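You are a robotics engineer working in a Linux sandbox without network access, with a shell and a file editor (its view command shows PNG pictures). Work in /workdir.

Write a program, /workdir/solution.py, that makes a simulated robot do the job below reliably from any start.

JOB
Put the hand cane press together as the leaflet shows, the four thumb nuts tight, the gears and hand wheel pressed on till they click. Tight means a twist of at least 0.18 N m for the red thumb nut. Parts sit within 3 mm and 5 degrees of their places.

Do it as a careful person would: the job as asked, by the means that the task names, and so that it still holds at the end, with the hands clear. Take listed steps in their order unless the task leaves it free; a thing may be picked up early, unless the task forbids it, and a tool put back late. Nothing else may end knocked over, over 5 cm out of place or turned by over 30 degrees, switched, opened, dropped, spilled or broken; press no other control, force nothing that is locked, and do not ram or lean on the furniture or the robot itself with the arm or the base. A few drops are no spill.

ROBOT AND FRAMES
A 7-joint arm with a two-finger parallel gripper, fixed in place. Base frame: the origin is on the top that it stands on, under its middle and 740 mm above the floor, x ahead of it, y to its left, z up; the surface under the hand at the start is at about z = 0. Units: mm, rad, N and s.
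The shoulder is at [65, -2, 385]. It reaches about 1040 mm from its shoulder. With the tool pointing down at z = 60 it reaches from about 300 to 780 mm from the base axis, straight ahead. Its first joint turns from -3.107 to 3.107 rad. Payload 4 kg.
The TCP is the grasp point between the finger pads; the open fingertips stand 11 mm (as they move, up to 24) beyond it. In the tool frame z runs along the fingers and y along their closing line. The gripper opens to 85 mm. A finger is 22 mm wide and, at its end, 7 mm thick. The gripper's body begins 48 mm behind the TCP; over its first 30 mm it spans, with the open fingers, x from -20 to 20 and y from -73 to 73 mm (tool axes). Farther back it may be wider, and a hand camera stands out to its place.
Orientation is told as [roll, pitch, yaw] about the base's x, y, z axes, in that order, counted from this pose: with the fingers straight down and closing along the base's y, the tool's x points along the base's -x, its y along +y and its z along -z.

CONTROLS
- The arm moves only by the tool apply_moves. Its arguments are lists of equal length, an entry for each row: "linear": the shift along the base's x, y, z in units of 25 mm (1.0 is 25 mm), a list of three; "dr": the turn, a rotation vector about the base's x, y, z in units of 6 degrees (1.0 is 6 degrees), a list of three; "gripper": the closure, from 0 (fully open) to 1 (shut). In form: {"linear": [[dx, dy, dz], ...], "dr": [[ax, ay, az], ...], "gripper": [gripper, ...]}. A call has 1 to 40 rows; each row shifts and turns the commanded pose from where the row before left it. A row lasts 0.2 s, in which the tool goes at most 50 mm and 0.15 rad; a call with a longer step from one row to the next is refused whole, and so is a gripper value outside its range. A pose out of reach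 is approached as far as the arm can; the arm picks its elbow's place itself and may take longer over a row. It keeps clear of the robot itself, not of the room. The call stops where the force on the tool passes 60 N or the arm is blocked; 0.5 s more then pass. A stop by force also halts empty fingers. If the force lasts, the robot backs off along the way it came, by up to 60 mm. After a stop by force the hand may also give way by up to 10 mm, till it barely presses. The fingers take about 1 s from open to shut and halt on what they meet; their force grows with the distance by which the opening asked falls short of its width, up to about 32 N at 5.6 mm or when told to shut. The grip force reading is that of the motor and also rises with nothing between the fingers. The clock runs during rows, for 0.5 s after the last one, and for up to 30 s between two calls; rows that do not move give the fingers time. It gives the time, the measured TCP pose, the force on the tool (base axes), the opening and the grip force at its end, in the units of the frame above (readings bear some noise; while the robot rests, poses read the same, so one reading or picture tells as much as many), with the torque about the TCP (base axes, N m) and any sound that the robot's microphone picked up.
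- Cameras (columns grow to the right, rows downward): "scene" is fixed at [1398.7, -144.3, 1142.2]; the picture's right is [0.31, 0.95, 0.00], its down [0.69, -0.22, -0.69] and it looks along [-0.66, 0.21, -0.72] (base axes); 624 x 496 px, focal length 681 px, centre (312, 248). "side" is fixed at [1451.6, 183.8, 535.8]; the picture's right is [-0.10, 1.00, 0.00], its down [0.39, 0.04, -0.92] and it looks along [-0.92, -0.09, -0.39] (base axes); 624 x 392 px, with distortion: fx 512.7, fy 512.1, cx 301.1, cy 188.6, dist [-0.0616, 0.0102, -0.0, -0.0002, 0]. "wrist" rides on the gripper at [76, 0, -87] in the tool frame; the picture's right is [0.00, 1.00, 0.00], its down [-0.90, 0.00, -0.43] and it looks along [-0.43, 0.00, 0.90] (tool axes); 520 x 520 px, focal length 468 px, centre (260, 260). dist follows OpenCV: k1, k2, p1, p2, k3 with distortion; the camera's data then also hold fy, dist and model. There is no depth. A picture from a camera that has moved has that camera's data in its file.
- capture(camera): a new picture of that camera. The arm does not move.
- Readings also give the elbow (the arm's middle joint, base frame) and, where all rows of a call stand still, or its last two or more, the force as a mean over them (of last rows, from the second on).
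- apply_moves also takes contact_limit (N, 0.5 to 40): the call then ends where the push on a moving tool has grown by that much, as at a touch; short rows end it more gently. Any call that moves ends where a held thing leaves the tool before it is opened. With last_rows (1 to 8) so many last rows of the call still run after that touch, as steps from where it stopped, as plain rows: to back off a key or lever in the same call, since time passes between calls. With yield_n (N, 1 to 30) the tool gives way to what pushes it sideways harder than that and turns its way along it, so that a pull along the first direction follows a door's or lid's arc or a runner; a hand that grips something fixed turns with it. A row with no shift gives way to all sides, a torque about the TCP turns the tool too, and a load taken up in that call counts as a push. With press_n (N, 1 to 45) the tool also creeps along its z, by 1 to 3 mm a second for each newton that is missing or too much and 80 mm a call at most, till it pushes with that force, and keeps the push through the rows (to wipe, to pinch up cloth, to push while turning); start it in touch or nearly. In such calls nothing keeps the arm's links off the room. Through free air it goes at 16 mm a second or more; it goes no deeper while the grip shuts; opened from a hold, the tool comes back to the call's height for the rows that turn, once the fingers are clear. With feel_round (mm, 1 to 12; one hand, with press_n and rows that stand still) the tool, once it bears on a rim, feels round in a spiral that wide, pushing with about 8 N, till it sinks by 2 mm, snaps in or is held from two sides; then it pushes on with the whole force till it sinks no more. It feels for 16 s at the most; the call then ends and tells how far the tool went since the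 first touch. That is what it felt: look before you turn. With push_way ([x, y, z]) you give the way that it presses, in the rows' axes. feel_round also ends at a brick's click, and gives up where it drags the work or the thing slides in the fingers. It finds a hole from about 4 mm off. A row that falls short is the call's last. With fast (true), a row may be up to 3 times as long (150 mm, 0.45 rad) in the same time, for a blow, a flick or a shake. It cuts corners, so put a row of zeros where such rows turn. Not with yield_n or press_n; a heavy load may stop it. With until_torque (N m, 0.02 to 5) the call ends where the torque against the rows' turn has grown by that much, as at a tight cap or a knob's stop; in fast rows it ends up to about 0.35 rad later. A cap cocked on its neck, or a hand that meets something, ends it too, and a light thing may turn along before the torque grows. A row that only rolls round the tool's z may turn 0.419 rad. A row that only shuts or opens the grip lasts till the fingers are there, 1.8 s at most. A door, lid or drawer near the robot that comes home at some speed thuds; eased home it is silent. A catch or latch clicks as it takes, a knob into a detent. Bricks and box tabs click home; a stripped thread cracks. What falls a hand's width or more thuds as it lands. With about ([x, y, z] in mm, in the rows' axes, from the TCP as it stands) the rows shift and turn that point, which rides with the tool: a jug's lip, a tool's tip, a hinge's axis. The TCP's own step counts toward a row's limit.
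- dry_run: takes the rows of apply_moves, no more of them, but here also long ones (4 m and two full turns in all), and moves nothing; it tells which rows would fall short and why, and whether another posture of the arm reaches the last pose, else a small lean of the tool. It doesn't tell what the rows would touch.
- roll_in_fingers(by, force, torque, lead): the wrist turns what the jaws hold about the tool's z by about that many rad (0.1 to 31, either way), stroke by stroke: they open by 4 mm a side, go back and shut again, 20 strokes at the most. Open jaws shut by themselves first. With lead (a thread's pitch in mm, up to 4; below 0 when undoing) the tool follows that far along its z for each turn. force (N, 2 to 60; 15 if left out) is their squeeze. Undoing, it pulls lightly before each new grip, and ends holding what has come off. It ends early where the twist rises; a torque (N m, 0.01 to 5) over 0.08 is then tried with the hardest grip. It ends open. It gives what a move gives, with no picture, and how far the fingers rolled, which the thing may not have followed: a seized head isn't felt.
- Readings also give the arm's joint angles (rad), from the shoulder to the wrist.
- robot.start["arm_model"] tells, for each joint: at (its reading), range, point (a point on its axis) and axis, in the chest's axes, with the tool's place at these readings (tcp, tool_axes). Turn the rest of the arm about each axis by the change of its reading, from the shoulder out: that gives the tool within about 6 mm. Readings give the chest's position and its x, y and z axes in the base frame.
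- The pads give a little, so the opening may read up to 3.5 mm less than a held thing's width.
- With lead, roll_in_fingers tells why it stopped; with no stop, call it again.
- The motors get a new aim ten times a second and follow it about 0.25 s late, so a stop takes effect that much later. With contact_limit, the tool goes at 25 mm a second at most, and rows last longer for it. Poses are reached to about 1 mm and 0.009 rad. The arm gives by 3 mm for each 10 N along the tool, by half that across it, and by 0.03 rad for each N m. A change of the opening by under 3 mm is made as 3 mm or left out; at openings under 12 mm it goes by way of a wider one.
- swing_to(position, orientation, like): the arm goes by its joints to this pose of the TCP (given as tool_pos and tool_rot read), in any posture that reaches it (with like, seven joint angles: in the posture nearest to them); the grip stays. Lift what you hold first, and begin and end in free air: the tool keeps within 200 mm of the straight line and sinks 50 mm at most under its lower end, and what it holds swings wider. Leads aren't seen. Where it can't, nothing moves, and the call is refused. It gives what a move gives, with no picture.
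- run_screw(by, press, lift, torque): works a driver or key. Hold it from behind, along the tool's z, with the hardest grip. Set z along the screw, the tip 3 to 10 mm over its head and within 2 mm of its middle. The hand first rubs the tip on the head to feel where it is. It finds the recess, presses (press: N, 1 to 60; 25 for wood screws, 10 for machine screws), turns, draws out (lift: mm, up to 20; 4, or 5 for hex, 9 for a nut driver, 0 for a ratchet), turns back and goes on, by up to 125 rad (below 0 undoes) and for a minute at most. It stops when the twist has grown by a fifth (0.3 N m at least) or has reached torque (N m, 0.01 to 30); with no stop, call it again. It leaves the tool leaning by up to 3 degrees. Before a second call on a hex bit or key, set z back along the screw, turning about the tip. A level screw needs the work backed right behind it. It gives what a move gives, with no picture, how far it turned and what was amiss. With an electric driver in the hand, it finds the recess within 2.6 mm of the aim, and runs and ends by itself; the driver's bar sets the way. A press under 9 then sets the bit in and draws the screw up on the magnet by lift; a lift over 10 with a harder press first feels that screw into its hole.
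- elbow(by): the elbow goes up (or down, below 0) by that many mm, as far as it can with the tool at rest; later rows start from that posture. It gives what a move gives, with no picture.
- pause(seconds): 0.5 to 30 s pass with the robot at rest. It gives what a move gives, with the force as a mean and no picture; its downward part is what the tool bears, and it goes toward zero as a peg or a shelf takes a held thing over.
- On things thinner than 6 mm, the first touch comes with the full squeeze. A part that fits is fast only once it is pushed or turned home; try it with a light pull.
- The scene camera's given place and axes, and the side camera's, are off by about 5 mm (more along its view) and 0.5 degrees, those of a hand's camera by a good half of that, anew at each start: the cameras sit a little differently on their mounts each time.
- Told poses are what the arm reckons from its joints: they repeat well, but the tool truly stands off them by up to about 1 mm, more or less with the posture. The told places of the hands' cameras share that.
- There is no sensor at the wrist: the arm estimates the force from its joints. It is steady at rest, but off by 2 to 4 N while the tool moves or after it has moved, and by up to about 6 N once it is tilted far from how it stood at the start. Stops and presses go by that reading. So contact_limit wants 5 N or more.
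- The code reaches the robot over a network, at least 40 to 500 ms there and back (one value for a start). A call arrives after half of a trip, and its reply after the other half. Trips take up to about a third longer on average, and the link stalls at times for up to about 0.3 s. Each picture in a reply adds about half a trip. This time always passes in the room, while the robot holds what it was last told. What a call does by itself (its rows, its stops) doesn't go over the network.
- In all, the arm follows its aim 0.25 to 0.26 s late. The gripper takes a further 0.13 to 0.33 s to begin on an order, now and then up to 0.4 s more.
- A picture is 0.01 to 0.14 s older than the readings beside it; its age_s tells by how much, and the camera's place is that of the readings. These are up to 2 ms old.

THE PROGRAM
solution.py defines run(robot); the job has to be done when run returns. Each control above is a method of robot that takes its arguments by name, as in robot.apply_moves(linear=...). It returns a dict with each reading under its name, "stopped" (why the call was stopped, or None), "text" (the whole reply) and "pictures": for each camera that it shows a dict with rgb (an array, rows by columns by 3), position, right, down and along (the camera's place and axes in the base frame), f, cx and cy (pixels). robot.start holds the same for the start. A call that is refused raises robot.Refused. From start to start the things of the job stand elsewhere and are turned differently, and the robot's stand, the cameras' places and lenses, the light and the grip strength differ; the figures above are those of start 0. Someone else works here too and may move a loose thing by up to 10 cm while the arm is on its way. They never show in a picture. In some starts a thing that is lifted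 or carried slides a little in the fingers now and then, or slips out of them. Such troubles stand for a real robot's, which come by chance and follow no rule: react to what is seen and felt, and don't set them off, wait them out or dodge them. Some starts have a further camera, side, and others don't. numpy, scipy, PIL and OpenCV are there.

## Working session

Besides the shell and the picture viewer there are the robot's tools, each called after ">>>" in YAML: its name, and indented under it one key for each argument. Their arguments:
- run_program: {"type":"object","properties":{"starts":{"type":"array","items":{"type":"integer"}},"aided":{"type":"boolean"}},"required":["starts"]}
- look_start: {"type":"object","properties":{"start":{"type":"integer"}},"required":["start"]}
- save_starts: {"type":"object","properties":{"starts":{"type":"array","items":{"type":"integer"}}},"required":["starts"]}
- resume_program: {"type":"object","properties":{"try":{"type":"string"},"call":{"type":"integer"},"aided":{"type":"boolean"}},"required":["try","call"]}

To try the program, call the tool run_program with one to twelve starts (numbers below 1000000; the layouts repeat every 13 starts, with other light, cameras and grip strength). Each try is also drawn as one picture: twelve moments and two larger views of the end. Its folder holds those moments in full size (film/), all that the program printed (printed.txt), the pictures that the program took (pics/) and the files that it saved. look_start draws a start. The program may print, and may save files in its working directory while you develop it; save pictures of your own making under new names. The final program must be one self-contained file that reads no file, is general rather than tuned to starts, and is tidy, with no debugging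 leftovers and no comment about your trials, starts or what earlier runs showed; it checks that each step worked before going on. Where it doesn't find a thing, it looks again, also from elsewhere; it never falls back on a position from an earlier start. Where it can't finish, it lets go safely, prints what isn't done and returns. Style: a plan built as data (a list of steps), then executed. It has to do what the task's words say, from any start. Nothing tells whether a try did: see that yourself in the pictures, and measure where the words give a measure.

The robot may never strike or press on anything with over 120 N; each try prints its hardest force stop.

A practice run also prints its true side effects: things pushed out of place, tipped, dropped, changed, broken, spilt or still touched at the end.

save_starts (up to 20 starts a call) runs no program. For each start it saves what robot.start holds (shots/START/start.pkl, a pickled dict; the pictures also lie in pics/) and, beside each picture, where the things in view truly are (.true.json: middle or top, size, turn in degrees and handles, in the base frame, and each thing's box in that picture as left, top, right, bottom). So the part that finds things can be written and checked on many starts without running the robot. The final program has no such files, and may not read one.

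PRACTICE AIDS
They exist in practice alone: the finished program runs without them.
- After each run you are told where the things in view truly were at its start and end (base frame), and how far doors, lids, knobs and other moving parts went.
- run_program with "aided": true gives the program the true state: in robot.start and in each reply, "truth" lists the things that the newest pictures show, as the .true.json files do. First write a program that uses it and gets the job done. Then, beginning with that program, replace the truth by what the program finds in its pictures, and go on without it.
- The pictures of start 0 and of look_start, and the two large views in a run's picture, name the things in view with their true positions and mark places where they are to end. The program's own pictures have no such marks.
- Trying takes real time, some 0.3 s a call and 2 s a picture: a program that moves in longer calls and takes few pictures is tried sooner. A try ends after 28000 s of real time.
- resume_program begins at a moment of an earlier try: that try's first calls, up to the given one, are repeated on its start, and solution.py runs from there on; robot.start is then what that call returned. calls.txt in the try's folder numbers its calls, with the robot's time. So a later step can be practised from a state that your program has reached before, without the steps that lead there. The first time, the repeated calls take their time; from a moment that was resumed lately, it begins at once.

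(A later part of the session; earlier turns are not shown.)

```bash
cd /workdir; cat src/e_world.py; cat src/b_parts.py
```

```text
from d_arm import *  # part

# ---------------------------------------------------------------------- grips


class Grip(NamedTuple):
    """A way to hold a part: the tool's pose in the part's axes, and the part's width there."""
    T: np.ndarray
    width: float
    cost: float
    mounts: bool


def grips(point, across, width, toward, depth, angles=(0,), cost=0.0, mounts=True):
    """Grips that close along a line through a point, with the fingertips so far beyond that point."""
    found = []
    for angle, side in itertools.product(angles, SIDES):
        along = carry(spin(across, angle * RAD), toward)
        T = pose(point, np.c_[np.cross(side * across, along), side * across, along]) @ shift(z=depth - fingertip(width))
        found.append(Grip(T, width, cost + abs(angle) / 25, mounts))
    return found


def block_grips(kind, bite):
    """Grips on a block: from above across its thickness to mount it, and from all round to turn it over."""
    shape = kind.shape
    size = np.ptp(shape.corners, axis=0)
    found = grips(shape.middle + Z * (size[2] - bite) / 2, X, size[0], -Z, bite / 2, (0, -10, 10, -20, 20, -30, 30))
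    for k in np.flatnonzero(size < 60):
        across, toward = np.eye(3)[k], np.eye(3)[k - 1]
        for angle, depth in itertools.product(range(0, 360, 15), (0, 5)):
            along = carry(spin(across, angle * RAD), toward)
            reach = min(size / np.maximum(2 * abs(along), 1e-6))
            found += grips(shape.middle - along * max(0, reach - 16), across, size[k], along, depth,
                           cost=1.5 - depth / 10, mounts=False)
    return found


def yoke_grips():
    """Besides the usual grips, some toward either end and one along the whole length."""
    found = block_grips(YOKE, 8.5) + grips((0, 0, 6.5), Y, 79.6, -Z, 4, cost=4, mounts=False)
    for place in (-30, -16, 16, 30):
        found += grips((0, place, 6.5), X, 21.6, -Z, 4, (0, -15, 15), cost=abs(place) / 12)
    return found


def nut_grips():
    """Grips along the nut's axis to mount it; to fetch it, grips from all round, askew or by a finger's corner."""
    found = []
    for across in (carry(turn, Y) for turn in round_about(Z, 24)[:12]):
        found += grips(10 * Z, across, NUT_WIDTH, -Z, 5.5) + grips(12 * Z, across, NUT_WIDTH, -Z, 3, cost=1.5)
        for skew, angle, aside in itertools.product((0, -20, 20), range(-165, 181, 15), (0, -6, 6)):
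            askew = spin(np.cross(across, Z), skew * RAD)
            line, toward = carry(askew, across), carry(askew @ spin(across, angle * RAD), -Z)
            found += grips(10.5 * Z + aside * np.cross(line, toward), line, NUT_WIDTH + abs(skew) / 12, toward, 3.5 - abs(aside) / 6,
                           cost=1 + abs(aside) / 3 + abs(skew) / 6, mounts=False)
    return found


def gear_grips():
    """Grips across the teeth. To clear the press, the tool leans outward or stands out from the gear's face."""
    leans = ((0, 10.5), (5, 8), (10, 5), (15, 2), (25, 2), (35, 2), (45, 2), (55, 2))
    return [grip for turn, side, (lean, aside) in itertools.product(round_about(X, 2 * TEETH), SIDES, leans) for grip in
            grips(side * aside * X, carry(turn, Y), 45.5, carry(turn @ spin(Y, side * lean * RAD), -Z), 5,
                  cost=aside / 10, mounts=side > 0)]


def roller_grips(balance):
    return [grip for turn in round_about(X, 24) for grip in
            grips(balance * X, carry(turn, Y), 43.6, carry(turn, -Z), 11, (0, -10, 10, -20, 20, -30, 30))]


def pan_grips():
    """Grips on either handle, clear of the wall."""
    return [grip for s, lean in itertools.product(SIDES, (-12, 0, 12, 24, 36)) for grip in
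            grips((0, s * (53.6 + 11 * math.cos(lean * RAD) + 8 * abs(math.sin(lean * RAD))), 18), X, 21.6, -Z, 7, [-s * lean])]


def sieve_grips():
    """Grips on either tab, clear of the plate."""
    return [grip for s, lean in itertools.product(SIDES, (0, 12, 24, 36)) for grip in
            grips((0, s * 47, 15), X, 21.6, -Z, 5.5 * math.cos(lean * RAD) - 5 * math.sin(lean * RAD), [-s * lean])]


def knob_grips():
    """Grips on the knob, as near to the rim as the fingers allow. Leaning far over the rim, they hide the wheel."""
    rim = np.array([(5.8, y, z) for radius in (57.6, 47.9) for y, z in circle(radius, count=90)])
    found = []
    for lean, turn in itertools.product(range(-45, 46, 9), range(-60, 61, 15)):
        across, toward = carry(spin(X, turn * RAD), [Y, carry(spin(Y, lean * RAD), -Z)])
        for out in np.arange(0, 9, 1.5):
            both = grips(KNOB + out * X, across, 15, toward, 8, cost=abs(lean) / 40 + abs(turn) / 30 + out / 8 + max(0, -lean - 18) / 5)
            if min(fingers(gap).shape.distance(carry(inverse(both[0].T), rim), 2) for gap in (15, 24, 33)) >= 1.5:
                found += both
                break
    return found


def rim_grips():
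    """Grips on the rim between two spokes, to stand up a wheel that has fallen over."""
    inside = Shape(WHEEL.shape.prisms[1:]).points
    found = []
    for turn, side, lean in itertools.product(round_about(X, 48), SIDES, range(-50, 51, 10)):
        radial, toward = carry(turn, [Z, carry(spin(Z, lean * RAD), side * X)])
        both = grips(52 * radial + 8.5 * toward * (0, 1, 1), radial, 11 + abs(lean) / 40, toward, 5 - abs(lean) / 12, cost=2, mounts=False)
        if min(fingers(gap).shape.distance(carry(inverse(both[0].T), inside), 2) for gap in (11, 21, 31)) >= 2:
            found += both
    return found


def in_view(grips):
    """The grips, with a cost on those that have the part on the side away from the camera."""
    return [grip._replace(cost=grip.cost + 3 * (inverse(grip.T)[0, 3] < 0)) for grip in grips]


GRIPS = {
    PAN: in_view(pan_grips()), SIEVE: in_view(sieve_grips()),
    BRONZE: block_grips(BRONZE, 10), WHITE: block_grips(WHITE, 18), BLACK: block_grips(BLACK, 11),
    YOKE: yoke_grips(), NUT: nut_grips(),
    GROOVED: roller_grips(1.5), FLUTED: roller_grips(3.5),
    BRASS_GEAR: gear_grips(), BLACK_GEAR: gear_grips(),
    WHEEL: knob_grips() + rim_grips(),
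}


# ---------------------------------------------------------------------- table


def apart(one, other, cap):
    """The distance between two bodies, or cap if that is less."""
    if norm(one.middle - other.middle) > one.kind.shape.radius + other.kind.shape.radius + cap:
        return cap
    between = inverse(one.T) @ other.T
    cap = one.kind.shape.distance(carry(between, other.kind.shape.points), cap)
    return other.kind.shape.distance(carry(inverse(between), one.kind.shape.points), cap)


class Table:
    """What is known to stand on the table. Until it has been surveyed, all below the level counts as taken."""

    def __init__(self):
        self.level = 280.0
        self.frame = None
        self.boards, self.loose = [], []
        self.fixtures = [Body(STAND, np.eye(4))]
        self.seated = {}    # the parts in the press, in the frame's axes, by the names of their steps
        self.berths = {}    # the poses in which kinds of parts came in their racks
        self.tried = []     # the tool poses at which the current step has gripped already

    def press(self):
        """The frame and the parts seated in it."""
        return [self.frame, *(Body(body.kind, self.frame.T @ body.T) for body in self.seated.values())] if self.frame else []

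    def seat(self, step):
        """Where a step's part is to sit; the sieve follows the pan most of the way, and the gears' teeth mesh."""
        seat = step.seat
        for body in self.seated.values():
            if step.kind is SIEVE and body.kind is PAN:
                seat = shift(*body.T[:2, 3] / 1.5) @ seat
            elif step.kind is BLACK_GEAR and body.kind is BRASS_GEAR:
                seat = seat @ spin(X, math.pi / TEETH - math.atan2(-body.T[1, 2], body.T[2, 2]))
        return self.frame.T @ seat

    def way_out(self, step):
        """The direction in which a step's part comes off the press."""
        return self.frame.T[:3, :3] @ step.out

    def on_frame(self, part):
        """Whether a loose part is in or on the press rather than on the table."""
        x, y, z = carry(inverse(self.frame.T), part.middle)
        return abs(x) < 135 and abs(y) < 85 and z > BASE_TOP + 3

    @contextlib.contextmanager
    def with_loose(self, part):
        """Counts a part among the loose ones for a while."""
        self.loose.append(part)
        try:
            yield
        finally:
            self.loose.remove(part)

    def bodies(self, but=None):
        return [body for body in self.press() + self.fixtures + self.loose if body is not but]

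    def room(self, movers, but=None, cap=30.0, floor=1):
        """The least distance from the moving bodies to anything else, or cap if that is less.

        Distances to the table and the boards, whose heights are well known, count `floor` times.
        """
        for mover in movers:
            cap = min(cap, floor * (carry(mover.T, mover.kind.shape.corners)[:, 2].min() - self.level))
            for body in self.boards + self.bodies(but):
                if cap > 0:
                    times = floor if body.kind is BOARD else 1
                    cap = times * apart(mover, body, cap / times)
        return cap

    def room_at(self, points, cap, but=None):
        return min([cap] + [body.kind.shape.distance(carry(inverse(body.T), points), cap) for body in self.bodies(but)])

    def places(self, spacing, inset):
        """A grid of points on the table, at least so far inside the outline of the frame and the boards."""
        corners = np.vstack([carry(body.T, body.kind.shape.corners) for body in [self.frame, *self.boards]])[:, :2]
        outline = cv2.convexHull(np.float32(corners))
        lines = map(np.arange, corners.min(0) + inset, corners.max(0) - inset, (spacing, spacing))
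        return [np.array([x, y, 0]) for x, y in itertools.product(*lines) if cv2.pointPolygonTest(outline, (x, y), True) > inset]

    def free_spots(self, part):
        """Level places on or between the boards where a part can be set down, each with the room left round it."""
        radius = part.kind.shape.radius
        for place in self.places(25, radius + 15):
            beyond = beyond_boards(place[None], self.boards)[0]
            if not -radius - 10 < beyond < radius + 30:
                room = self.room_at(place + np.outer((10, 50, 100), Z), radius + 70, part) - radius
                if room > 12:
                    yield place + BOARD_TOP * (beyond < 0) * Z, room


# --------------------------------------------------------------------- pilot


class Pilot:
    """Takes the hand, and what it holds, from place to place without touching anything."""

    def __init__(self, arm, table):
        self.arm, self.table = arm, table
        self.held = None

    @staticmethod
    def movers(T, gap, held):
        hand = [Body(fingers(round(gap)), T), Body(PALM, T)]
        return hand + [Body(held.kind, T @ held.T)] if held else hand

    def room(self, T, gap, held=None, but=None, cap=30.0, floor=1):
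        """How far the hand, a held part and the forearm are from everything else at a tool pose."""
        posture = self.arm.posture(T)
        forearm = np.linspace(posture.wrist, posture.elbow, 6)
        return self.table.room(self.movers(T, gap, held), but, self.table.room_at(forearm, cap + 55, but) - 55, floor)

    def raised(self, T, height):
        """The pose, lifted till the lowest point of the hand and its load is at a height."""
        lowest = min(carry(body.T, body.kind.shape.corners)[:, 2].min() for body in self.movers(T, self.arm.gap, self.held))
        return self.arm.within_reach(shift(z=max(0, height - lowest)) @ T)

    def swing_path(self, start, goal):
        """The tool's poses as the joints go evenly from one pose to another."""
        first, last = (self.arm.posture(T).joints for T in (start, goal))
        first[6] = self.arm.joints[6] + wrap(first[6] - self.arm.joints[6])
        return [start, *(self.arm.tool_at(joints) for joints in np.linspace(first, last, 13)[1:-1]), goal]

    def margin(self, path, least):
        """By how much a path falls short of keeping well clear of things; the count ends once it is under least."""
        ends = [(T[:3, 3], self.room(T, self.arm.gap, self.held)) for T in (path[0], path[-1])]
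        margin = 0.0
        for T in in_steps(path, 25, ease=False):
            wanted = min(25, *(room - 2 + 0.1 * norm(T[:3, 3] - place) for place, room in ends))
            room = self.room(T, self.arm.gap, self.held, cap=max(wanted, 2))
            margin = min(margin, round(room - wanted, 3)) if room > min(1, wanted) else -math.inf
            if margin <= least:
                break
        return margin

    def travel(self, goal):
        """Goes to a pose: straight if it is near, else by the lowest swing that keeps clear, or the roomiest."""
        start = self.arm.aim
        if norm(goal[:2, 3] - start[:2, 3]) < 80 and norm(turn_between(start, goal)) < 0.4 and self.margin([start, goal], -1) == 0:
            return self.go(goal)
        best, most = None, -math.inf
        for height in (150, 190, 230, 305, 360):
            path = self.swing_path(self.raised(start, height), self.raised(goal, height))
            margin = self.margin([start, *path, goal], most)
            if margin > most:
                best, most = path, margin
            if most == 0:
                break
        if best is None:
            raise Trouble("no free path")
        self.go(best[0], rest=False)
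        self.swing_along(best)
        self.go(goal)

    def swing_along(self, path):
        """Swings along a path, in as many pieces as keep each swing near to its straight line."""
        places = np.array([T[:3, 3] for T in path])
        astray = norm(places - np.linspace(places[0], places[-1], len(path)), axis=1).max()
        if astray < 130 and places[:, 2].min() > places[[0, -1], 2].min() - 35:
            with contextlib.suppress(self.arm.robot.Refused):
                return self.arrive(self.arm.swing(path[-1]), path[-1])
        if len(path) == 2:
            return self.go(path[-1])
        self.swing_along(path[:len(path) // 2 + 1])
        self.swing_along(path[len(path) // 2:])

    def go(self, goal, pace=35.0, rest=True):
        """Goes straight to a pose through free air."""
        if rest or not np.allclose(goal, self.arm.aim):
            self.arrive(self.arm.follow(in_steps([self.arm.aim, goal], pace) + [goal] * rest), goal)

    def ease(self, goal):
        """Goes straight to a pose, slowly enough to stop at a touch."""
        self.arrive(self.arm.line(goal, 5, contact_limit=10) and "the hand or its load met something", goal)

    def arrive(self, stopped, goal):
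        """Checks that the tool and its load have got to a pose."""
        self.check_hold()
        miss = offset(self.arm.now, goal)
        if stopped or norm(miss[:3]) > 8 or norm(miss[3:]) > 0.06:
            self.arm.aim = self.arm.now
            raise Trouble(stopped or "the arm fell short")

    def check_hold(self):
        if self.held and self.arm.gap < 4:
            raise Trouble("the part left the fingers")
from a_geom import *  # part

# --------------------------------------------------------------------- parts
# Each part is modelled in the axes that it has in the finished press: x along
# the rollers toward the hand wheel, -y toward the red label, z up.

POST_X, STUD_Y = 64.0, 27.0
BASE_TOP, SLOT_FLOOR, POST_TOP, STUD_TOP = 15.8, 64.8, 168.7, 190.0
BOARD_TOP, BOARD_HALF = 8.0, np.array([130.0, 160.0])
NUT_WIDTH, THREAD_PITCH = 24.6, 1.25
TEETH = 20
KNOB = np.array([20.0, 0.0, 49.7])
SIDES = (1, -1)


def frame_shape():
    prisms = [box(-94.6, 94.6, -84.6, 84.6, 4.8, BASE_TOP), box(-45.3, 45.3, -82.6, -69.7, BASE_TOP, BASE_TOP + 0.1)]
    for s in SIDES:
        inner, outer = s * (POST_X - 6.7), s * (POST_X + 6.7)
        wall = [(-59.8, BASE_TOP), (59.8, BASE_TOP), (38.9, 64), (-38.9, 64)]
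        prisms += [Prism("x", inner, outer, wall), box(-44.5, 44.5, s * 54.1, s * 58.9, BASE_TOP, 22.2)]
        for t in SIDES:
            prisms.append(box(inner, outer, t * 15.35, t * 38.7, 64, POST_TOP))
            prisms.append(rod("z", POST_TOP, STUD_TOP - 0.9, 2.75, s * POST_X, t * STUD_Y, count=16))
    return Shape(prisms, 3)


def bearing_shape(height, notch_below, notch_above):
    def outline(half):
        below = arc(0, 0, 7.6, math.pi, 0, 9) if notch_below else []
        above = arc(0, height, 7.6, 0, -math.pi, 9) if notch_above else []
        return [(-half, 0), *below, (half, 0), (half, height), *above, (-half, height)]

    flanges = [Prism("x", s * 7.7, s * 10.9, outline(18.85)) for s in SIDES]
    return Shape([Prism("x", -7.7, 7.7, outline(14.4)), *flanges], 1.5)


def pan_shape():
    rim = Prism("z", 22, 22.8, rounded(50.35, 51.4, 4), [rounded(48.8, 49.9, 3)])
    wall = [Prism("z", low, low + 7, rounded(out, out + 1, 3), [rounded(out - 1, out, 2)], drawn=False)
            for low, out in ((0, 47.6), (7, 48.7), (14, 49.8))]
    handles = [box(-10.4, 10.4, s * 51.6, s * 67.5, 12.2, 23) for s in SIDES]
    return Shape([rim, box(-45.7, 45.7, -46.7, 46.7, 3.1, 3.2), *wall, *handles], 3)


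def sieve_shape():
    tabs = [box(-10.7, 10.7, s * 44, s * 50.3, 8, 20) for s in SIDES]
    return Shape([box(-50.9, 50.9, -51.8, 51.8, 6.5, 8), box(-47, 47, -47.6, 47.6, 0, 6.5),
                  box(-42.1, 42.1, -40, 40, 8, 8.1), *tabs], 3)


def roller_shape(end):
    return Shape([rod("x", -51.1, 51.1, 21.7, count=36), rod("x", -77.3, -51.1, 6.9),
                  rod("x", 51.1, end, 6.9), rod("x", 77.5, 80.7, 10.3)], 2.5)


def gear_shape():
    flank = ((20.8, -1.9), (24.5, -1), (24.5, 1), (20.8, 1.9))
    outline = [(r * math.sin(a + w / r), r * math.cos(a + w / r))
               for a in np.arange(TEETH) * 2 * math.pi / TEETH for r, w in flank]
    return Shape([Prism("x", -6, 6, outline, [circle(7.2)])], 2.5)


def wheel_shape():
    rim = Prism("x", -5.8, 5.8, circle(57.6, count=48), [circle(47.9, count=48)])
    spokes = [rod(axis, s * 15.5, s * 48.2, 4.5, count=12) for axis in "yz" for s in SIDES]
    return Shape([rim, rod("x", -10.3, 9.7, 15.8, bore=7.15), rod("x", 11.3, 29, 7.5, 0, KNOB[2]), *spokes], 3)


def leaflet_shape():
    sheet = Prism("x", -210, 210, [(0, 0), (3, 0), (151, 258), (149, 259)])
    return Shape([sheet, box(-210, 210, 3, 186, 0, 1.5, drawn=False)], 8)


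def half_turns(*axes, at=(0, 0, 0)):
    return [np.eye(4)] + [turned_at(at, spin(axis, math.pi)) for axis in axes]


def round_about(axis, count):
    return [spin(axis, k * 2 * math.pi / count) for k in range(count)]


class Kind:
    """A sort of thing: its shape and colour, the turns that map it onto itself, and how it can lie.

    ups are its own directions that may point up, and tilts the slopes it may take on a board's edge.
    ribs is 1 if it has grooves round its x axis, and -1 if the lack of them tells it from a like thing.
    stands tells whether it stays upright without a rack. Along the axis `ends` its two ends look
    alike, but it is mounted the way round in which it came.
    """

    def __init__(self, name, shape, colour, twins=None, ups=(Z,), tilts=(), yaws=36, ribs=0, stands=True, ends=None):
        self.name, self.shape, self.colour, self.ribs, self.stands, self.ends = name, shape, colour, ribs, stands, ends
        self.twins = np.array(twins or [np.eye(4)])
        self.flips = [np.eye(4)] if ends is None else half_turns(Y, at=shape.middle)
        self.lookalikes = np.vstack([self.twins @ flip for flip in self.flips])
        self.ups, self.tilts, self.yaws = ups, [tilt * RAD for tilt in tilts], yaws

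    def rests(self):
        """The ways it can lie on a level top, each told once."""
        rests = []
        for up, turn in itertools.product(self.ups, round_about(Z, self.yaws)):
            rest = turn @ tip_onto(up, Z)
            if all(self.turn_apart(rest, other) > 0.02 for other in rests):
                rests.append(rest)
        return rests

    def turn_apart(self, A, B):
        traces = np.einsum("ij,kij->k", A[:3, :3].T @ B[:3, :3], self.lookalikes[:, :3, :3])
        return math.acos(np.clip((traces.max() - 1) / 2, -1, 1))

    def same_way(self, T, like):
        """Of the poses that look as T does, the one whose ends point more as they do at another pose."""
        if self.ends is None:
            return T
        return max((T @ flip for flip in self.flips), key=lambda T: (T[:3, :3] @ self.ends) @ (like[:3, :3] @ self.ends))


BOARD = Kind("board", Shape([box(-130, 130, -160, 160, 0, BOARD_TOP)], 6), "wood", half_turns(Z), yaws=72)
LEAFLET = Kind("leaflet", leaflet_shape(), "print", yaws=90)
STAND = Kind("robot's stand", Shape([box(-260, 127, -137, 137, 0, 103)], 12), "black")
FRAME = Kind("frame", frame_shape(), "green", yaws=60)
PAN = Kind("juice pan", pan_shape(), "steel", half_turns(Z), tilts=(7,))
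SIEVE = Kind("pulp sieve", sieve_shape(), "steel", half_turns(Z), tilts=(7,))
BRONZE = Kind("bronze bearing", bearing_shape(20, False, True), "brass", half_turns(Z), (Z, X, Y, -Z), (14, 28), 24)
WHITE = Kind("white spacer bearing", bearing_shape(46, True, True), "white", half_turns(Z), (Z, X, Y), (12, 24), 24, ends=Z)
BLACK = Kind("black pressure bearing", bearing_shape(37, True, False), "black", half_turns(Z), (Z, X, Y, -Z), (12, 24), 24)
YOKE = Kind("yoke", Shape([Prism("z", 0.2, 10.8, oblong(-10.8, 10.8, -39.8, 39.8), [circle(3.7, 0, s * STUD_Y) for s in SIDES])]),
            "green", half_turns(Z), (Z, X), (11, 25), ends=Z)
NUT = Kind("thumb nut", Shape([rod("z", 4.7, 15, 12.4, bore=3.1), rod("z", 0, 4.7, 7)], 1.5), "red",
           round_about(Z, 72), (Z, -Z, X, unit([1, 0, 1])), (17, 34, 50), 12)
GROOVED = Kind("grooved roller", roller_shape(92.4), "steel", round_about(X, 72), tilts=(4,), yaws=72, ribs=1, stands=False)
FLUTED = Kind("fluted roller", roller_shape(113.8), "steel", round_about(X, 72), tilts=(4,), yaws=72, ribs=-1, stands=False)
GEAR_UPS = (Z, carry(spin(X, math.pi / TEETH), Z), X)
BRASS_GEAR = Kind("brass gear", gear_shape(), "brass", round_about(X, TEETH), GEAR_UPS, (12,), ends=X)
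BLACK_GEAR = Kind("black gear", gear_shape(), "black", round_about(X, TEETH), GEAR_UPS, (12,), ends=X)
WHEEL_UPS = (*(carry(turn, Z) for turn in round_about(X, 12)[:3]), X, unit([-100, 0, 23]))
WHEEL = Kind("hand wheel", wheel_shape(), "red", None, WHEEL_UPS, (4,), 48, stands=False)
GEAR_RACK = Kind("gear rack", Shape([box(-12, 12, -24, 24, BOARD_TOP, 18)], 3), "wood")
WHEEL_RACK = Kind("wheel rack", Shape([box(-12, 12, -45.5, 45.5, BOARD_TOP, 25.5)], 3), "wood")
CHOCKS = Kind("roller chocks", Shape([box(-45, 45, -20, 20, BOARD_TOP, 13)], 3), "wood")
RACKS = {BRASS_GEAR: GEAR_RACK, BLACK_GEAR: GEAR_RACK, WHEEL: WHEEL_RACK, GROOVED: CHOCKS, FLUTED: CHOCKS}
```

```bash
cd /workdir; cat src/f_eyes.py; cat src/d_arm.py
```

```text
from e_world import *  # part

# ---------------------------------------------------------------------- eyes

LEVEL_CAMERA = pose(turn=np.c_[Y, Z, X])
SPINS = {BRASS_GEAR: 3, BLACK_GEAR: 3, WHEEL: 24}
SEARCH_ORDER = ((WHEEL,), (PAN, SIEVE), (FLUTED, GROOVED), (YOKE,), (BRASS_GEAR, BRONZE), (BLACK_GEAR, BLACK), (NUT,), (WHITE,))


def open_share(points, eye, others):
    """The share of the points that no body hides from an eye."""
    hidden = np.zeros(len(points), bool)
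    for body in others:
        if body.may_block(points, eye):
            local = inverse(body.T)
            hidden |= body.kind.shape.blocks(carry(local, points), carry(local, eye))
    return 1 - hidden.mean()


def share_of(colour, points, views, others=()):
    """How much of a colour the pictures show at some points."""
    return sum((view.tint(colour)[view.cells(view.pixels(points))] * view.shows(points, others)).sum() for view in views)


def with_knob_seen(wheel, views):
    """The wheel, turned by whole spokes so that its knob is where the pictures show it, unless it lies on its knob."""
    if wheel.kind is WHEEL and wheel.T[2, 0] > -0.5:
        wheel.T = max((wheel.T @ turn for turn in round_about(X, 4)), key=lambda T: share_of("black", carry(T, [KNOB, KNOB + 5 * X]), views))
    return wheel


def level(T):
    """The pose, stood upright on the table."""
    return shift(*T[:2, 3]) @ spin(Z, math.atan2(T[1, 0], T[0, 0]))


class Eyes:
    """Finds things with the cameras and enters them on the table."""

    def __init__(self, pilot):
        self.pilot, self.arm, self.table = pilot, pilot.arm, pilot.table
        self.lens = inverse(self.arm.now) @ View(self.arm.robot.start["pictures"]["wrist"]).told
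        self.mount, self.white = np.eye(4), None

    def snap(self):
        picture = self.arm.robot.capture(camera="wrist")["pictures"]["wrist"]
        return View(picture, self.mount, Body(fingers(round(self.arm.gap)), self.arm.now), self.white)

    def viewpoints(self, target, distances, earlier, toward):
        """Tool poses from which the wrist camera faces a point, with their costs, the cheapest first."""
        backward = np.cross(unit((target - self.arm.shoulder) * (1, 1, 0)), Z)
        sights = [unit(target - view.eye) for view in earlier]
        found = []
        for turn, lean, pitch in itertools.product(round_about(Z, 18), (0, 12, 25, 38), (64.4, 48, 78)):
            facing = pose(target) @ spin(backward, lean * RAD) @ turn @ spin(Y, pitch * RAD) @ LEVEL_CAMERA
            alike = sum(max(0, 50 - math.acos(min(1, sight @ facing[:3, 2])) / RAD) / 8 for sight in sights)
            astray = 0 if toward is None else 8 * norm(facing[:3, 2] - toward)
            for rank, distance in enumerate(distances):
                T = facing @ shift(z=-distance) @ inverse(self.lens)
                cost = (self.arm.strain(T) + lean / 15 + abs(pitch - 64.4) / 22 + 0.7 * rank + alike + astray
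                        + 0.2 * norm(turn_between(self.arm.aim, T)))
                if cost < math.inf and facing[2, 2] < -0.5:
                    found.append((cost, T))
        return rising(found)

    def look(self, target, distances, count=1, points=None, blockers=(), toward=None):
        """Pictures of a place from different sides, in which the blockers hide few of the points."""
        views = []
        for _ in range(count):
            best, least = None, math.inf
            for cost, T in self.viewpoints(target, distances, views, toward):
                if cost >= least:
                    break
                if blockers:
                    cost += 6 * (1 - open_share(points, (T @ self.lens)[:3, 3], blockers))
                if cost < least and self.pilot.room(T, self.arm.gap, self.pilot.held, cap=25) >= 25:
                    best, least = T, cost
            if best is not None:
                self.pilot.travel(best)
                views.append(self.snap())
        return views

    def frame_hints(self):
        """Places where the frame may stand: as the scene camera has it, then as the wrist camera sweeps the table."""
        scene = View(self.arm.robot.capture(camera="scene")["pictures"]["scene"])
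        for frame in search({FRAME: 2}, [scene], (450, 0), 750, least=0.45):
            yield frame.middle
        for bearing in (0, -35, 35, -70, 70):
            yield carry(spin(Z, bearing * RAD), (580, 0, 90))

    def find_frame(self):
        """Finds the frame, and by it the camera's place on the hand and the table's colour."""
        for hint in self.frame_hints():
            views = self.look(hint, (470, 400))
            found = views and search({FRAME: 1}, views, hint, 300, least=0.6)
            if found:
                break
        else:
            raise Trouble("the frame is not to be seen")
        views += self.look(found[0].middle, (330, 380), 4)
        T = level(found[0].T)
        for leeway, reaches in ((10, (16, 11, 8, 5, 3)), (2, (5, 3, 2, 2))):
            T = fit(FRAME.shape, T, views, spread_of(T, [leeway, leeway, 0.1], [0.001, 0.001, leeway / 100]), reaches,
                    mount_spread=[3, 3, 5, 0.005, 0.005, 0.005])[0]
        self.mount = inverse(views[0].told) @ views[0].camera
        ring = carry(T, np.c_[circle(150, count=200), np.zeros(200)])
        self.white = np.median(np.vstack([view.rgb[view.cells(view.pixels(ring[view.shows(ring)]))] for view in views]), 0)
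        label = [(x, -76, BASE_TOP + 1) for x in range(-40, 41, 4)]
        self.table.frame = max((Body(FRAME, level(T) @ turn) for turn in half_turns(Z)),
                               key=lambda frame: share_of("red", carry(frame.T, label), views, [frame]))

    def find_furniture(self):
        """Finds the boards and the leaflet around the frame."""
        frame = self.table.frame
        views = []
        for turn in round_about(Z, 6):
            way = carry(turn, -unit(frame.T[:3, 3]))
            views += self.look(frame.T[:3, 3] + 290 * way + 60 * Z, (640, 560, 480), toward=unit(way - 1.5 * Z))
        self.table.boards = search({BOARD: 2}, views, frame.middle, 520, [frame], least=0.45)

        def facing_frame(kind, place, _):
            away = unit((place - frame.middle) * (1, 1, 0))
            return [rest for rest in kind.rests if rest[:3, 1] @ away > 0.6]

        self.table.fixtures += search({LEAFLET: 1}, views, frame.middle, 560, [frame], least=0.35, turns=facing_frame)
        self.table.level = 0.0
        return views

    def review_frame(self):
        """Finds the frame anew, at or near where it stood, and gives the pictures taken for that."""
        table = self.table
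        views = self.look(table.frame.middle, (440, 400, 360), 3)
        frame = self.refit(table.frame, views, table.press()[1:], [3, 3, 0.5], 0.002)
        if frame.rating < 0.75:
            for found in search({FRAME: 1}, views, frame.middle, 160, least=0.5):
                T = min((level(found.T) @ turn for turn in half_turns(Z)), key=lambda T: norm(turn_between(T, table.frame.T)))
                seated = [Body(body.kind, T @ body.T) for body in table.seated.values()]
                frame = max(frame, self.refit(Body(FRAME, T), views, seated, [3, 3, 0.5], 0.002), key=lambda body: body.rating)
        note("frame", round(frame.rating, 2), offset(table.frame.T, frame.T).round(2))
        if frame.rating < 0.6:
            raise Trouble("the frame is not to be seen")
        table.frame.T = level(frame.T)
        return views

    def take_stock(self, wanted, views=()):
        """Finds the loose parts on and around the boards; wanted tells how many there are of each kind."""
        table = self.table
        views = [*views, *(view for board in table.boards for view in self.look(board.middle, (470, 420), 3))]
        table.boards = search({BOARD: 2}, views, table.frame.middle, 520, [table.frame], least=0.45)
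        earlier = table.loose
        table.loose = [part for part in earlier if table.on_frame(part) or self.refit(part, views, table.bodies(part), [1, 1, 1], 0.02).rating > 0.68]
        wanted = wanted - Counter(part.kind for part in table.loose)
        for group in SEARCH_ORDER:
            counts = {kind: wanted[kind] for kind in group if wanted[kind]}
            table.loose += search(counts, views, table.frame.middle, 560, table.bodies(), table.boards)
        for part in table.loose:
            part.T = part.kind.same_way(with_knob_seen(part, views).T, self.likely_pose(part, earlier))
            if part.kind in RACKS and part.kind not in table.berths and abs(part.T[2, 0]) < 0.3 and not table.on_frame(part):
                table.berths[part.kind] = part.T
                table.fixtures.append(Body(RACKS[part.kind], level(part.T)))

    def likely_pose(self, part, earlier):
        """A pose that tells which way round a part with like ends lies.

        A gear is as it was last known or, in the kit, turned as the wheel and the rollers are. Other
        parts are upright, or have toppled away from a board.
        """
        known = [body for body in earlier if body.kind is part.kind and norm(body.middle - part.middle) < 30]
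        if known:
            return known[0].T
        if part.kind in RACKS:
            return next((body.T for body in earlier + self.table.loose if body.kind in (WHEEL, GROOVED, FLUTED)), part.T)
        return tip_onto(Z, unit(Z + sum(downhill(part.middle, 60, self.table.boards)) / 2))

    def study(self, part):
        """Looks closely at where a loose part was last seen, and renews its pose; tells whether it is there."""
        table, kind = self.table, part.kind
        others = table.bodies(part)
        distances = (260, 320) if kind.shape.radius > 50 else (200, 260, 320)
        views = self.look(part.middle, distances, 2, carry(part.T, kind.shape.filling[:25]), others)
        found = max([self.refit(part, views, others, [2, 2, 1], 0.03), *search({kind: 1}, views, part.middle, 30, others, table.boards)],
                    key=lambda body: body.rating)
        if found.rating < (0.6 if norm(found.middle - part.middle) < 3 else 0.66):
            return False
        part.T = kind.same_way(with_knob_seen(found, views).T, part.T)
        self.review_neighbours(part, views)
        return True

    def review_neighbours(self, part, views):
        """Looks whether a loose part that is not seen in its place has come to lie next to this one."""
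        table = self.table
        near = [body for body in table.loose if body is not part and norm(body.middle - part.middle) < 200]
        unseen = [body for body in near if self.refit(body, views, table.bodies(body), [1.5, 1.5, 1], 0.02).rating < 0.6]
        if not unseen:
            return
        others = [body for body in table.bodies() if body not in unseen]
        for found in search(Counter(body.kind for body in unseen), views, part.middle, 90, others, table.boards, least=0.8, patience=1):
            body = min((body for body in unseen if body.kind is found.kind), key=lambda body: norm(body.middle - found.middle))
            body.T = body.kind.same_way(found.T, body.T)
            unseen.remove(body)

    def locate(self, part):
        """Finds a loose part exactly, where it was last seen or elsewhere."""
        if not self.study(part):
            self.table.loose.remove(part)
            part.T = part.kind.same_way(self.hunt(part.kind, part.middle).T, part.T)
            self.table.loose.append(part)

    def hunt(self, kind, start):
        """Finds a missing part by looking at one place after another, ever farther from a start."""
        table = self.table
        for place in [start, *sorted(table.places(190, -130), key=lambda place: norm(place - start))]:
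            views = self.look(place, (420, 360), 2)
            for part in search({kind: 1}, views, place, 150, table.bodies(), table.boards, least=0.64, patience=8):
                with table.with_loose(part):
                    if self.study(part):
                        return part
        raise Trouble("the part is not to be seen")

    def refit(self, body, views, others, leeway, tilt, enough=None):
        """A body that is known to a few mm, fitted anew; leeway is in mm along the base's axes."""
        shape = body.kind.shape
        spread = spread_of(body.T, leeway, [tilt, tilt, max(tilt, max(leeway) / 100)], shape.middle)
        T, poses = fit(shape, body.T, views, spread, reaches_for(2 * max(leeway), body.middle, views), others)
        return Body(body.kind, T, rate(body.kind, poses, views, others, enough))

    def register(self, views, others):
        """Renews the frame's pose from close pictures, and sets their cameras right by it."""
        frame = self.table.frame
        spread = spread_of(frame.T, [2, 2, 0.5], [0.002, 0.002, 0.015])
        T, poses = fit(FRAME.shape, frame.T, views, spread, reaches_for(4, frame.middle, views), others)
        note("register", round(rate(FRAME, poses, views, others, 0.2), 2), offset(frame.T, T).round(3))
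        if rate(FRAME, poses, views, others, 0.2) < 0.6:
            raise Trouble("the frame is not where it was")
        frame.T = level(T)
        for view, seen in zip(views, poses):
            view.camera, view.slack = frame.T @ inverse(seen) @ view.camera, 0.3

    def part_at_seat(self, step, seat):
        """The step's part as close pictures show it at a seat (frame's axes) or on its way in; None if they do not."""
        table = self.table
        part = Body(step.kind, table.frame.T @ seat)
        with table.with_loose(part):
            views = self.look(part.middle, (240, 300, 360), 2, carry(part.T, step.kind.shape.lifted[::7]), table.press())
        self.register(views, table.press()[1:] + [part])
        out, others = table.way_out(step), table.press()
        for distance in (0, *np.geomspace(4, step.lead + 8, 8)):
            guesses = [Body(step.kind, pose(distance * out) @ table.frame.T @ seat @ turn) for turn in round_about(X, SPINS.get(step.kind, 1))]
            part = max(part, *(self.refit(guess, views, others, [2, 2, 2], 0.03) for guess in guesses), key=lambda body: body.rating)
            if part.rating > 0.88:
                break
        show("check", views, [part], part, others)
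        return with_knob_seen(part, views) if part.rating > 0.7 else None

    def held_part(self, view, others):
        """The held part as a picture shows it: where it was last known or, if that is much likelier, slid in the fingers."""
        tool, held = self.arm.now, self.pilot.held
        kind, pivot = held.kind, carry(inverse(held.T), (0, 0, fingertip(self.arm.gap) - 6))

        def near(down, aside, tip):
            guess = tool @ shift(aside, 0, down) @ held.T @ turned_at(pivot, spin(held.T[1, :3], tip))
            spread = spread_of(guess, [1, 1, 1], [0.015, 0.06, 0.015], pivot, tool[:3, :3])
            T, poses = fit(kind.shape, guess, [view], spread, (14, 9, 6, 4, 3, 2), others)
            return Body(kind, T, rate(kind, poses, [view], others))

        usual = near(0, 0, 0)
        if usual.rating > 0.85:
            return usual
        slid = max(itertools.starmap(near, itertools.product((-4, 0, 4, 8), (-4, 0, 4), (-0.3, -0.15, 0, 0.15, 0.3))),
                   key=lambda body: body.rating)
        return slid if slid.rating > max(0.7, usual.rating + 0.08) else usual
from c_vision import *  # part

# ----------------------------------------------------------------------- arm

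OPEN_GAP = 85.0
TOOL_DOWN = np.diag([-1.0, 1.0, -1.0])


def fingertip(gap):
    """How far the fingertips stand beyond the TCP at an opening."""
    return math.sqrt(57 ** 2 - (gap / 2 - 5.2) ** 2) - 32.1


@functools.lru_cache(None)
def fingers(gap):
    """The two fingers at an opening, in tool axes."""
    half, tip, spread = gap / 2, fingertip(gap), gap / OPEN_GAP
    bend = np.array([62 + 7 * spread, -62 - 26 * spread])
    pad = [(half, tip), (half + 7, tip), (half + 14, tip - 9), (half + 14, tip - 36), (half, tip - 38)]
    link = [(half, tip - 38), (half + 14, tip - 36), (half + 31, tip - 42), bend, bend - (4, 8), (30, -98)]
    knuckle = [(half + 2, tip - 50), (half + 14, tip - 50), (19, -82), (7, -82)]
    prisms = [Prism("x", -width, width, [(s * y, z) for y, z in outline])
              for outline, width in ((pad, 11), (link, 14), (knuckle, 19.5)) for s in SIDES]
    return Kind("fingers", Shape(prisms, 4), "black")


PALM = Kind("palm, camera and wrist", Shape([
    box(-20, 20, -42, 42, -105, -48), rod("z", -260, -103, 39, count=12), rod("z", -355, -260, 52, count=12),
    box(-56, -30, -18, 18, -122, -84), box(33, 80, -47, 47, -170, -143),
    Prism("y", -14, 14, [(-83, 87), (-95, 62), (-118, 36), (-128, 36), (-119, 73), (-107, 99)])], 8), "black")


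class Trouble(Exception):
    """A step did not go as planned."""


class Posture(NamedTuple):
    joints: np.ndarray
    spare: float
    elbow: np.ndarray
    wrist: np.ndarray


class Arm:
    """Moves the tool, and keeps both the pose asked for (aim) and the pose reached (now)."""

    def __init__(self, robot):
        self.robot = robot
        self.closure = 0.0
        self.clicked = False
        self.read(robot.start)
        self.aim = self.now
        model = robot.start["arm_model"]
        points = np.array(model["point"]) + robot.start["chest position"]
        self.shoulder = np.r_[points[0, :2], points[1, 2]]
        self.upper, self.lower = norm(points[3] - points[1]), norm(points[5] - points[3])
        self.hand_length = norm(np.subtract(model["tcp"], model["point"][5]))

    def read(self, reply):
        self.reply = reply
        self.now = pose(reply["tool_pos"], Rotation.from_euler("xyz", reply["tool_rot"]).as_matrix() @ TOOL_DOWN)
        self.force = np.array(reply["ft_force"])
        self.gap = reply["finger_gap"]
        self.joints = np.array(reply["joint angles"])
        self.clicked |= any(sound in str(reply.get("heard")) for sound in ("snap", "click"))
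        return reply

    def posture(self, T):
        """The arm at a tool pose with its elbow up, and how much reach it has to spare there."""
        wrist = T[:3, 3] - self.hand_length * T[:3, 2]
        span = norm(wrist - self.shoulder)
        way = (wrist - self.shoulder) / span
        along = min(self.upper, (self.upper ** 2 - self.lower ** 2 + span ** 2) / (2 * span))
        side = unit([-way[1], way[0], 0])
        upper = along * way + math.sqrt(max(0, self.upper ** 2 - along ** 2)) * np.cross(way, side)
        forearm = unit(span * way - upper)
        hinge = np.cross(forearm, T[:3, 2])
        joints = [math.atan2(way[1], way[0]), angle_about(side, Z, upper), 0, angle_about(side, upper, forearm),
                  angle_about(forearm, hinge, side), math.atan2(norm(hinge), forearm @ T[:3, 2]),
                  math.atan2(hinge @ T[:3, 0], -hinge @ T[:3, 1])]
        spare = min(self.upper + self.lower - span, span - 235, norm(wrist[:2] - self.shoulder[:2]) - 130)
        return Posture(np.array(joints), spare, self.shoulder + upper, wrist)

    def tool_at(self, joints):
        T = pose(self.shoulder)
        for roll, bend, length in zip(joints[::2] * (1, -1, -1, -1), joints[1::2], (self.upper, self.lower, self.hand_length)):
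            T = T @ spin(Z, roll) @ spin(Y, bend) @ shift(z=length)
        return T @ spin(Z, math.pi - joints[6])

    def strain(self, T):
        """How awkward a tool pose is for the arm: 0 at ease, infinite out of reach."""
        joints, spare = self.posture(T)[:2]
        twist, bend, roll = abs(joints[4:])
        if spare < 6 or twist > 1.9 or not 0.15 < bend < 1.98:
            return math.inf
        return max(0, 45 - spare) / 20 + max(0, 0.45 - bend) * 6 + max(0, bend - 1.75) * 5 + max(0, roll - 2.5) * 4

    def within_reach(self, T):
        """The pose, drawn in toward the arm's column and straightened at the wrist as far as the arm needs."""
        inward = unit((self.shoulder - self.posture(T).wrist) * (1, 1, 0))
        for _ in range(40):
            joints, _, elbow, wrist = self.posture(T)
            if norm(wrist - self.shoulder) > self.upper + self.lower - 8:
                T = pose(5 * inward) @ T
            elif joints[5] > 1.99:
                T = turned_at(T[:3, 3], spin(unit(np.cross(T[:3, 2], wrist - elbow)), 0.02)) @ T
            else:
                break
        return T

    def rows(self, poses):
        steps = list(zip([self.aim, *poses], poses))
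        return {"linear": [((b[:3, 3] - a[:3, 3]) / 25).tolist() for a, b in steps],
                "dr": [(turn_between(a, b) / (6 * RAD)).tolist() for a, b in steps],
                "gripper": [self.closure] * len(steps)}

    def follow(self, poses, **options):
        """Runs through the poses; gives None, or why the robot stopped on the way."""
        for k in range(0, len(poses), 40):
            batch = poses[k:k + 40]
            start = self.aim
            stopped = self.read(self.robot.apply_moves(**self.rows(batch), **options))["stopped"]
            self.aim = batch[-1]
            if stopped and "row's line" in stopped:
                path = [start, *batch]
                self.aim = min((blend(a, b, s) for a, b in zip(path, path[1:]) for s in np.linspace(0, 1, 17)),
                               key=lambda T: norm(T[:3, 3] - self.now[:3, 3]))
            elif stopped or "press_n" in options or "yield_n" in options:
                self.aim = self.now
            if stopped and "left the tool" in stopped:
                self.read(self.robot.pause(seconds=1.5))
            if stopped:
                return stopped
        return None

    def line(self, goal, pace=30.0, **options):
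        """Goes straight to a pose, by so many mm a row at most."""
        return self.follow(in_steps([self.aim, goal], pace, ease=not options), **options)

    def set_gap(self, gap):
        self.closure = float(np.clip(1 - gap / OPEN_GAP, 0, 1))
        return self.follow([self.aim])

    def roll(self, angle, torque, pitch):
        """Rolls what is between the fingers down a thread, and leaves them open; gives None, or why it stopped."""
        stopped = self.read(self.robot.roll_in_fingers(by=angle, force=15, torque=torque, lead=pitch))["stopped"]
        self.aim, self.closure = self.now, 1 - self.gap / OPEN_GAP
        return stopped

    def swing(self, T):
        """Goes by the joints to a tool pose with the elbow up; gives None, or why the robot stopped on the way."""
        turn = Rotation.from_matrix(T[:3, :3] @ TOOL_DOWN).as_euler("xyz")
        like = np.clip(self.posture(T).joints, -3, 3)
        stopped = self.read(self.robot.swing_to(position=T[:3, 3].tolist(), orientation=turn.tolist(), like=like.tolist()))["stopped"]
        self.aim = self.now if stopped else T
        return stopped


def in_steps(corners, pace, ease=True):
    """Rows along a chain of poses, each no longer than the robot takes; with ease, gentle at both ends."""
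    lengths = [max(norm(b[:3, 3] - a[:3, 3]) / pace, norm(turn_between(a, b)) / 0.14, 1e-6)
               for a, b in zip(corners, corners[1:])]
    marks = np.r_[0, np.cumsum(lengths)]
    steps = np.ones(math.ceil(marks[-1]))
    if ease and marks[-1] > 0.4:
        steps = np.r_[0.4, np.ones(max(0, math.ceil(marks[-1] - 0.8))), 0.4]
    places = np.interp(np.cumsum(steps) / steps.sum() * marks[-1], marks, np.arange(len(marks)))
    starts = np.minimum(places.astype(int), len(lengths) - 1)
    return [blend(corners[k], corners[k + 1], place - k) for k, place in zip(starts, places)]
```

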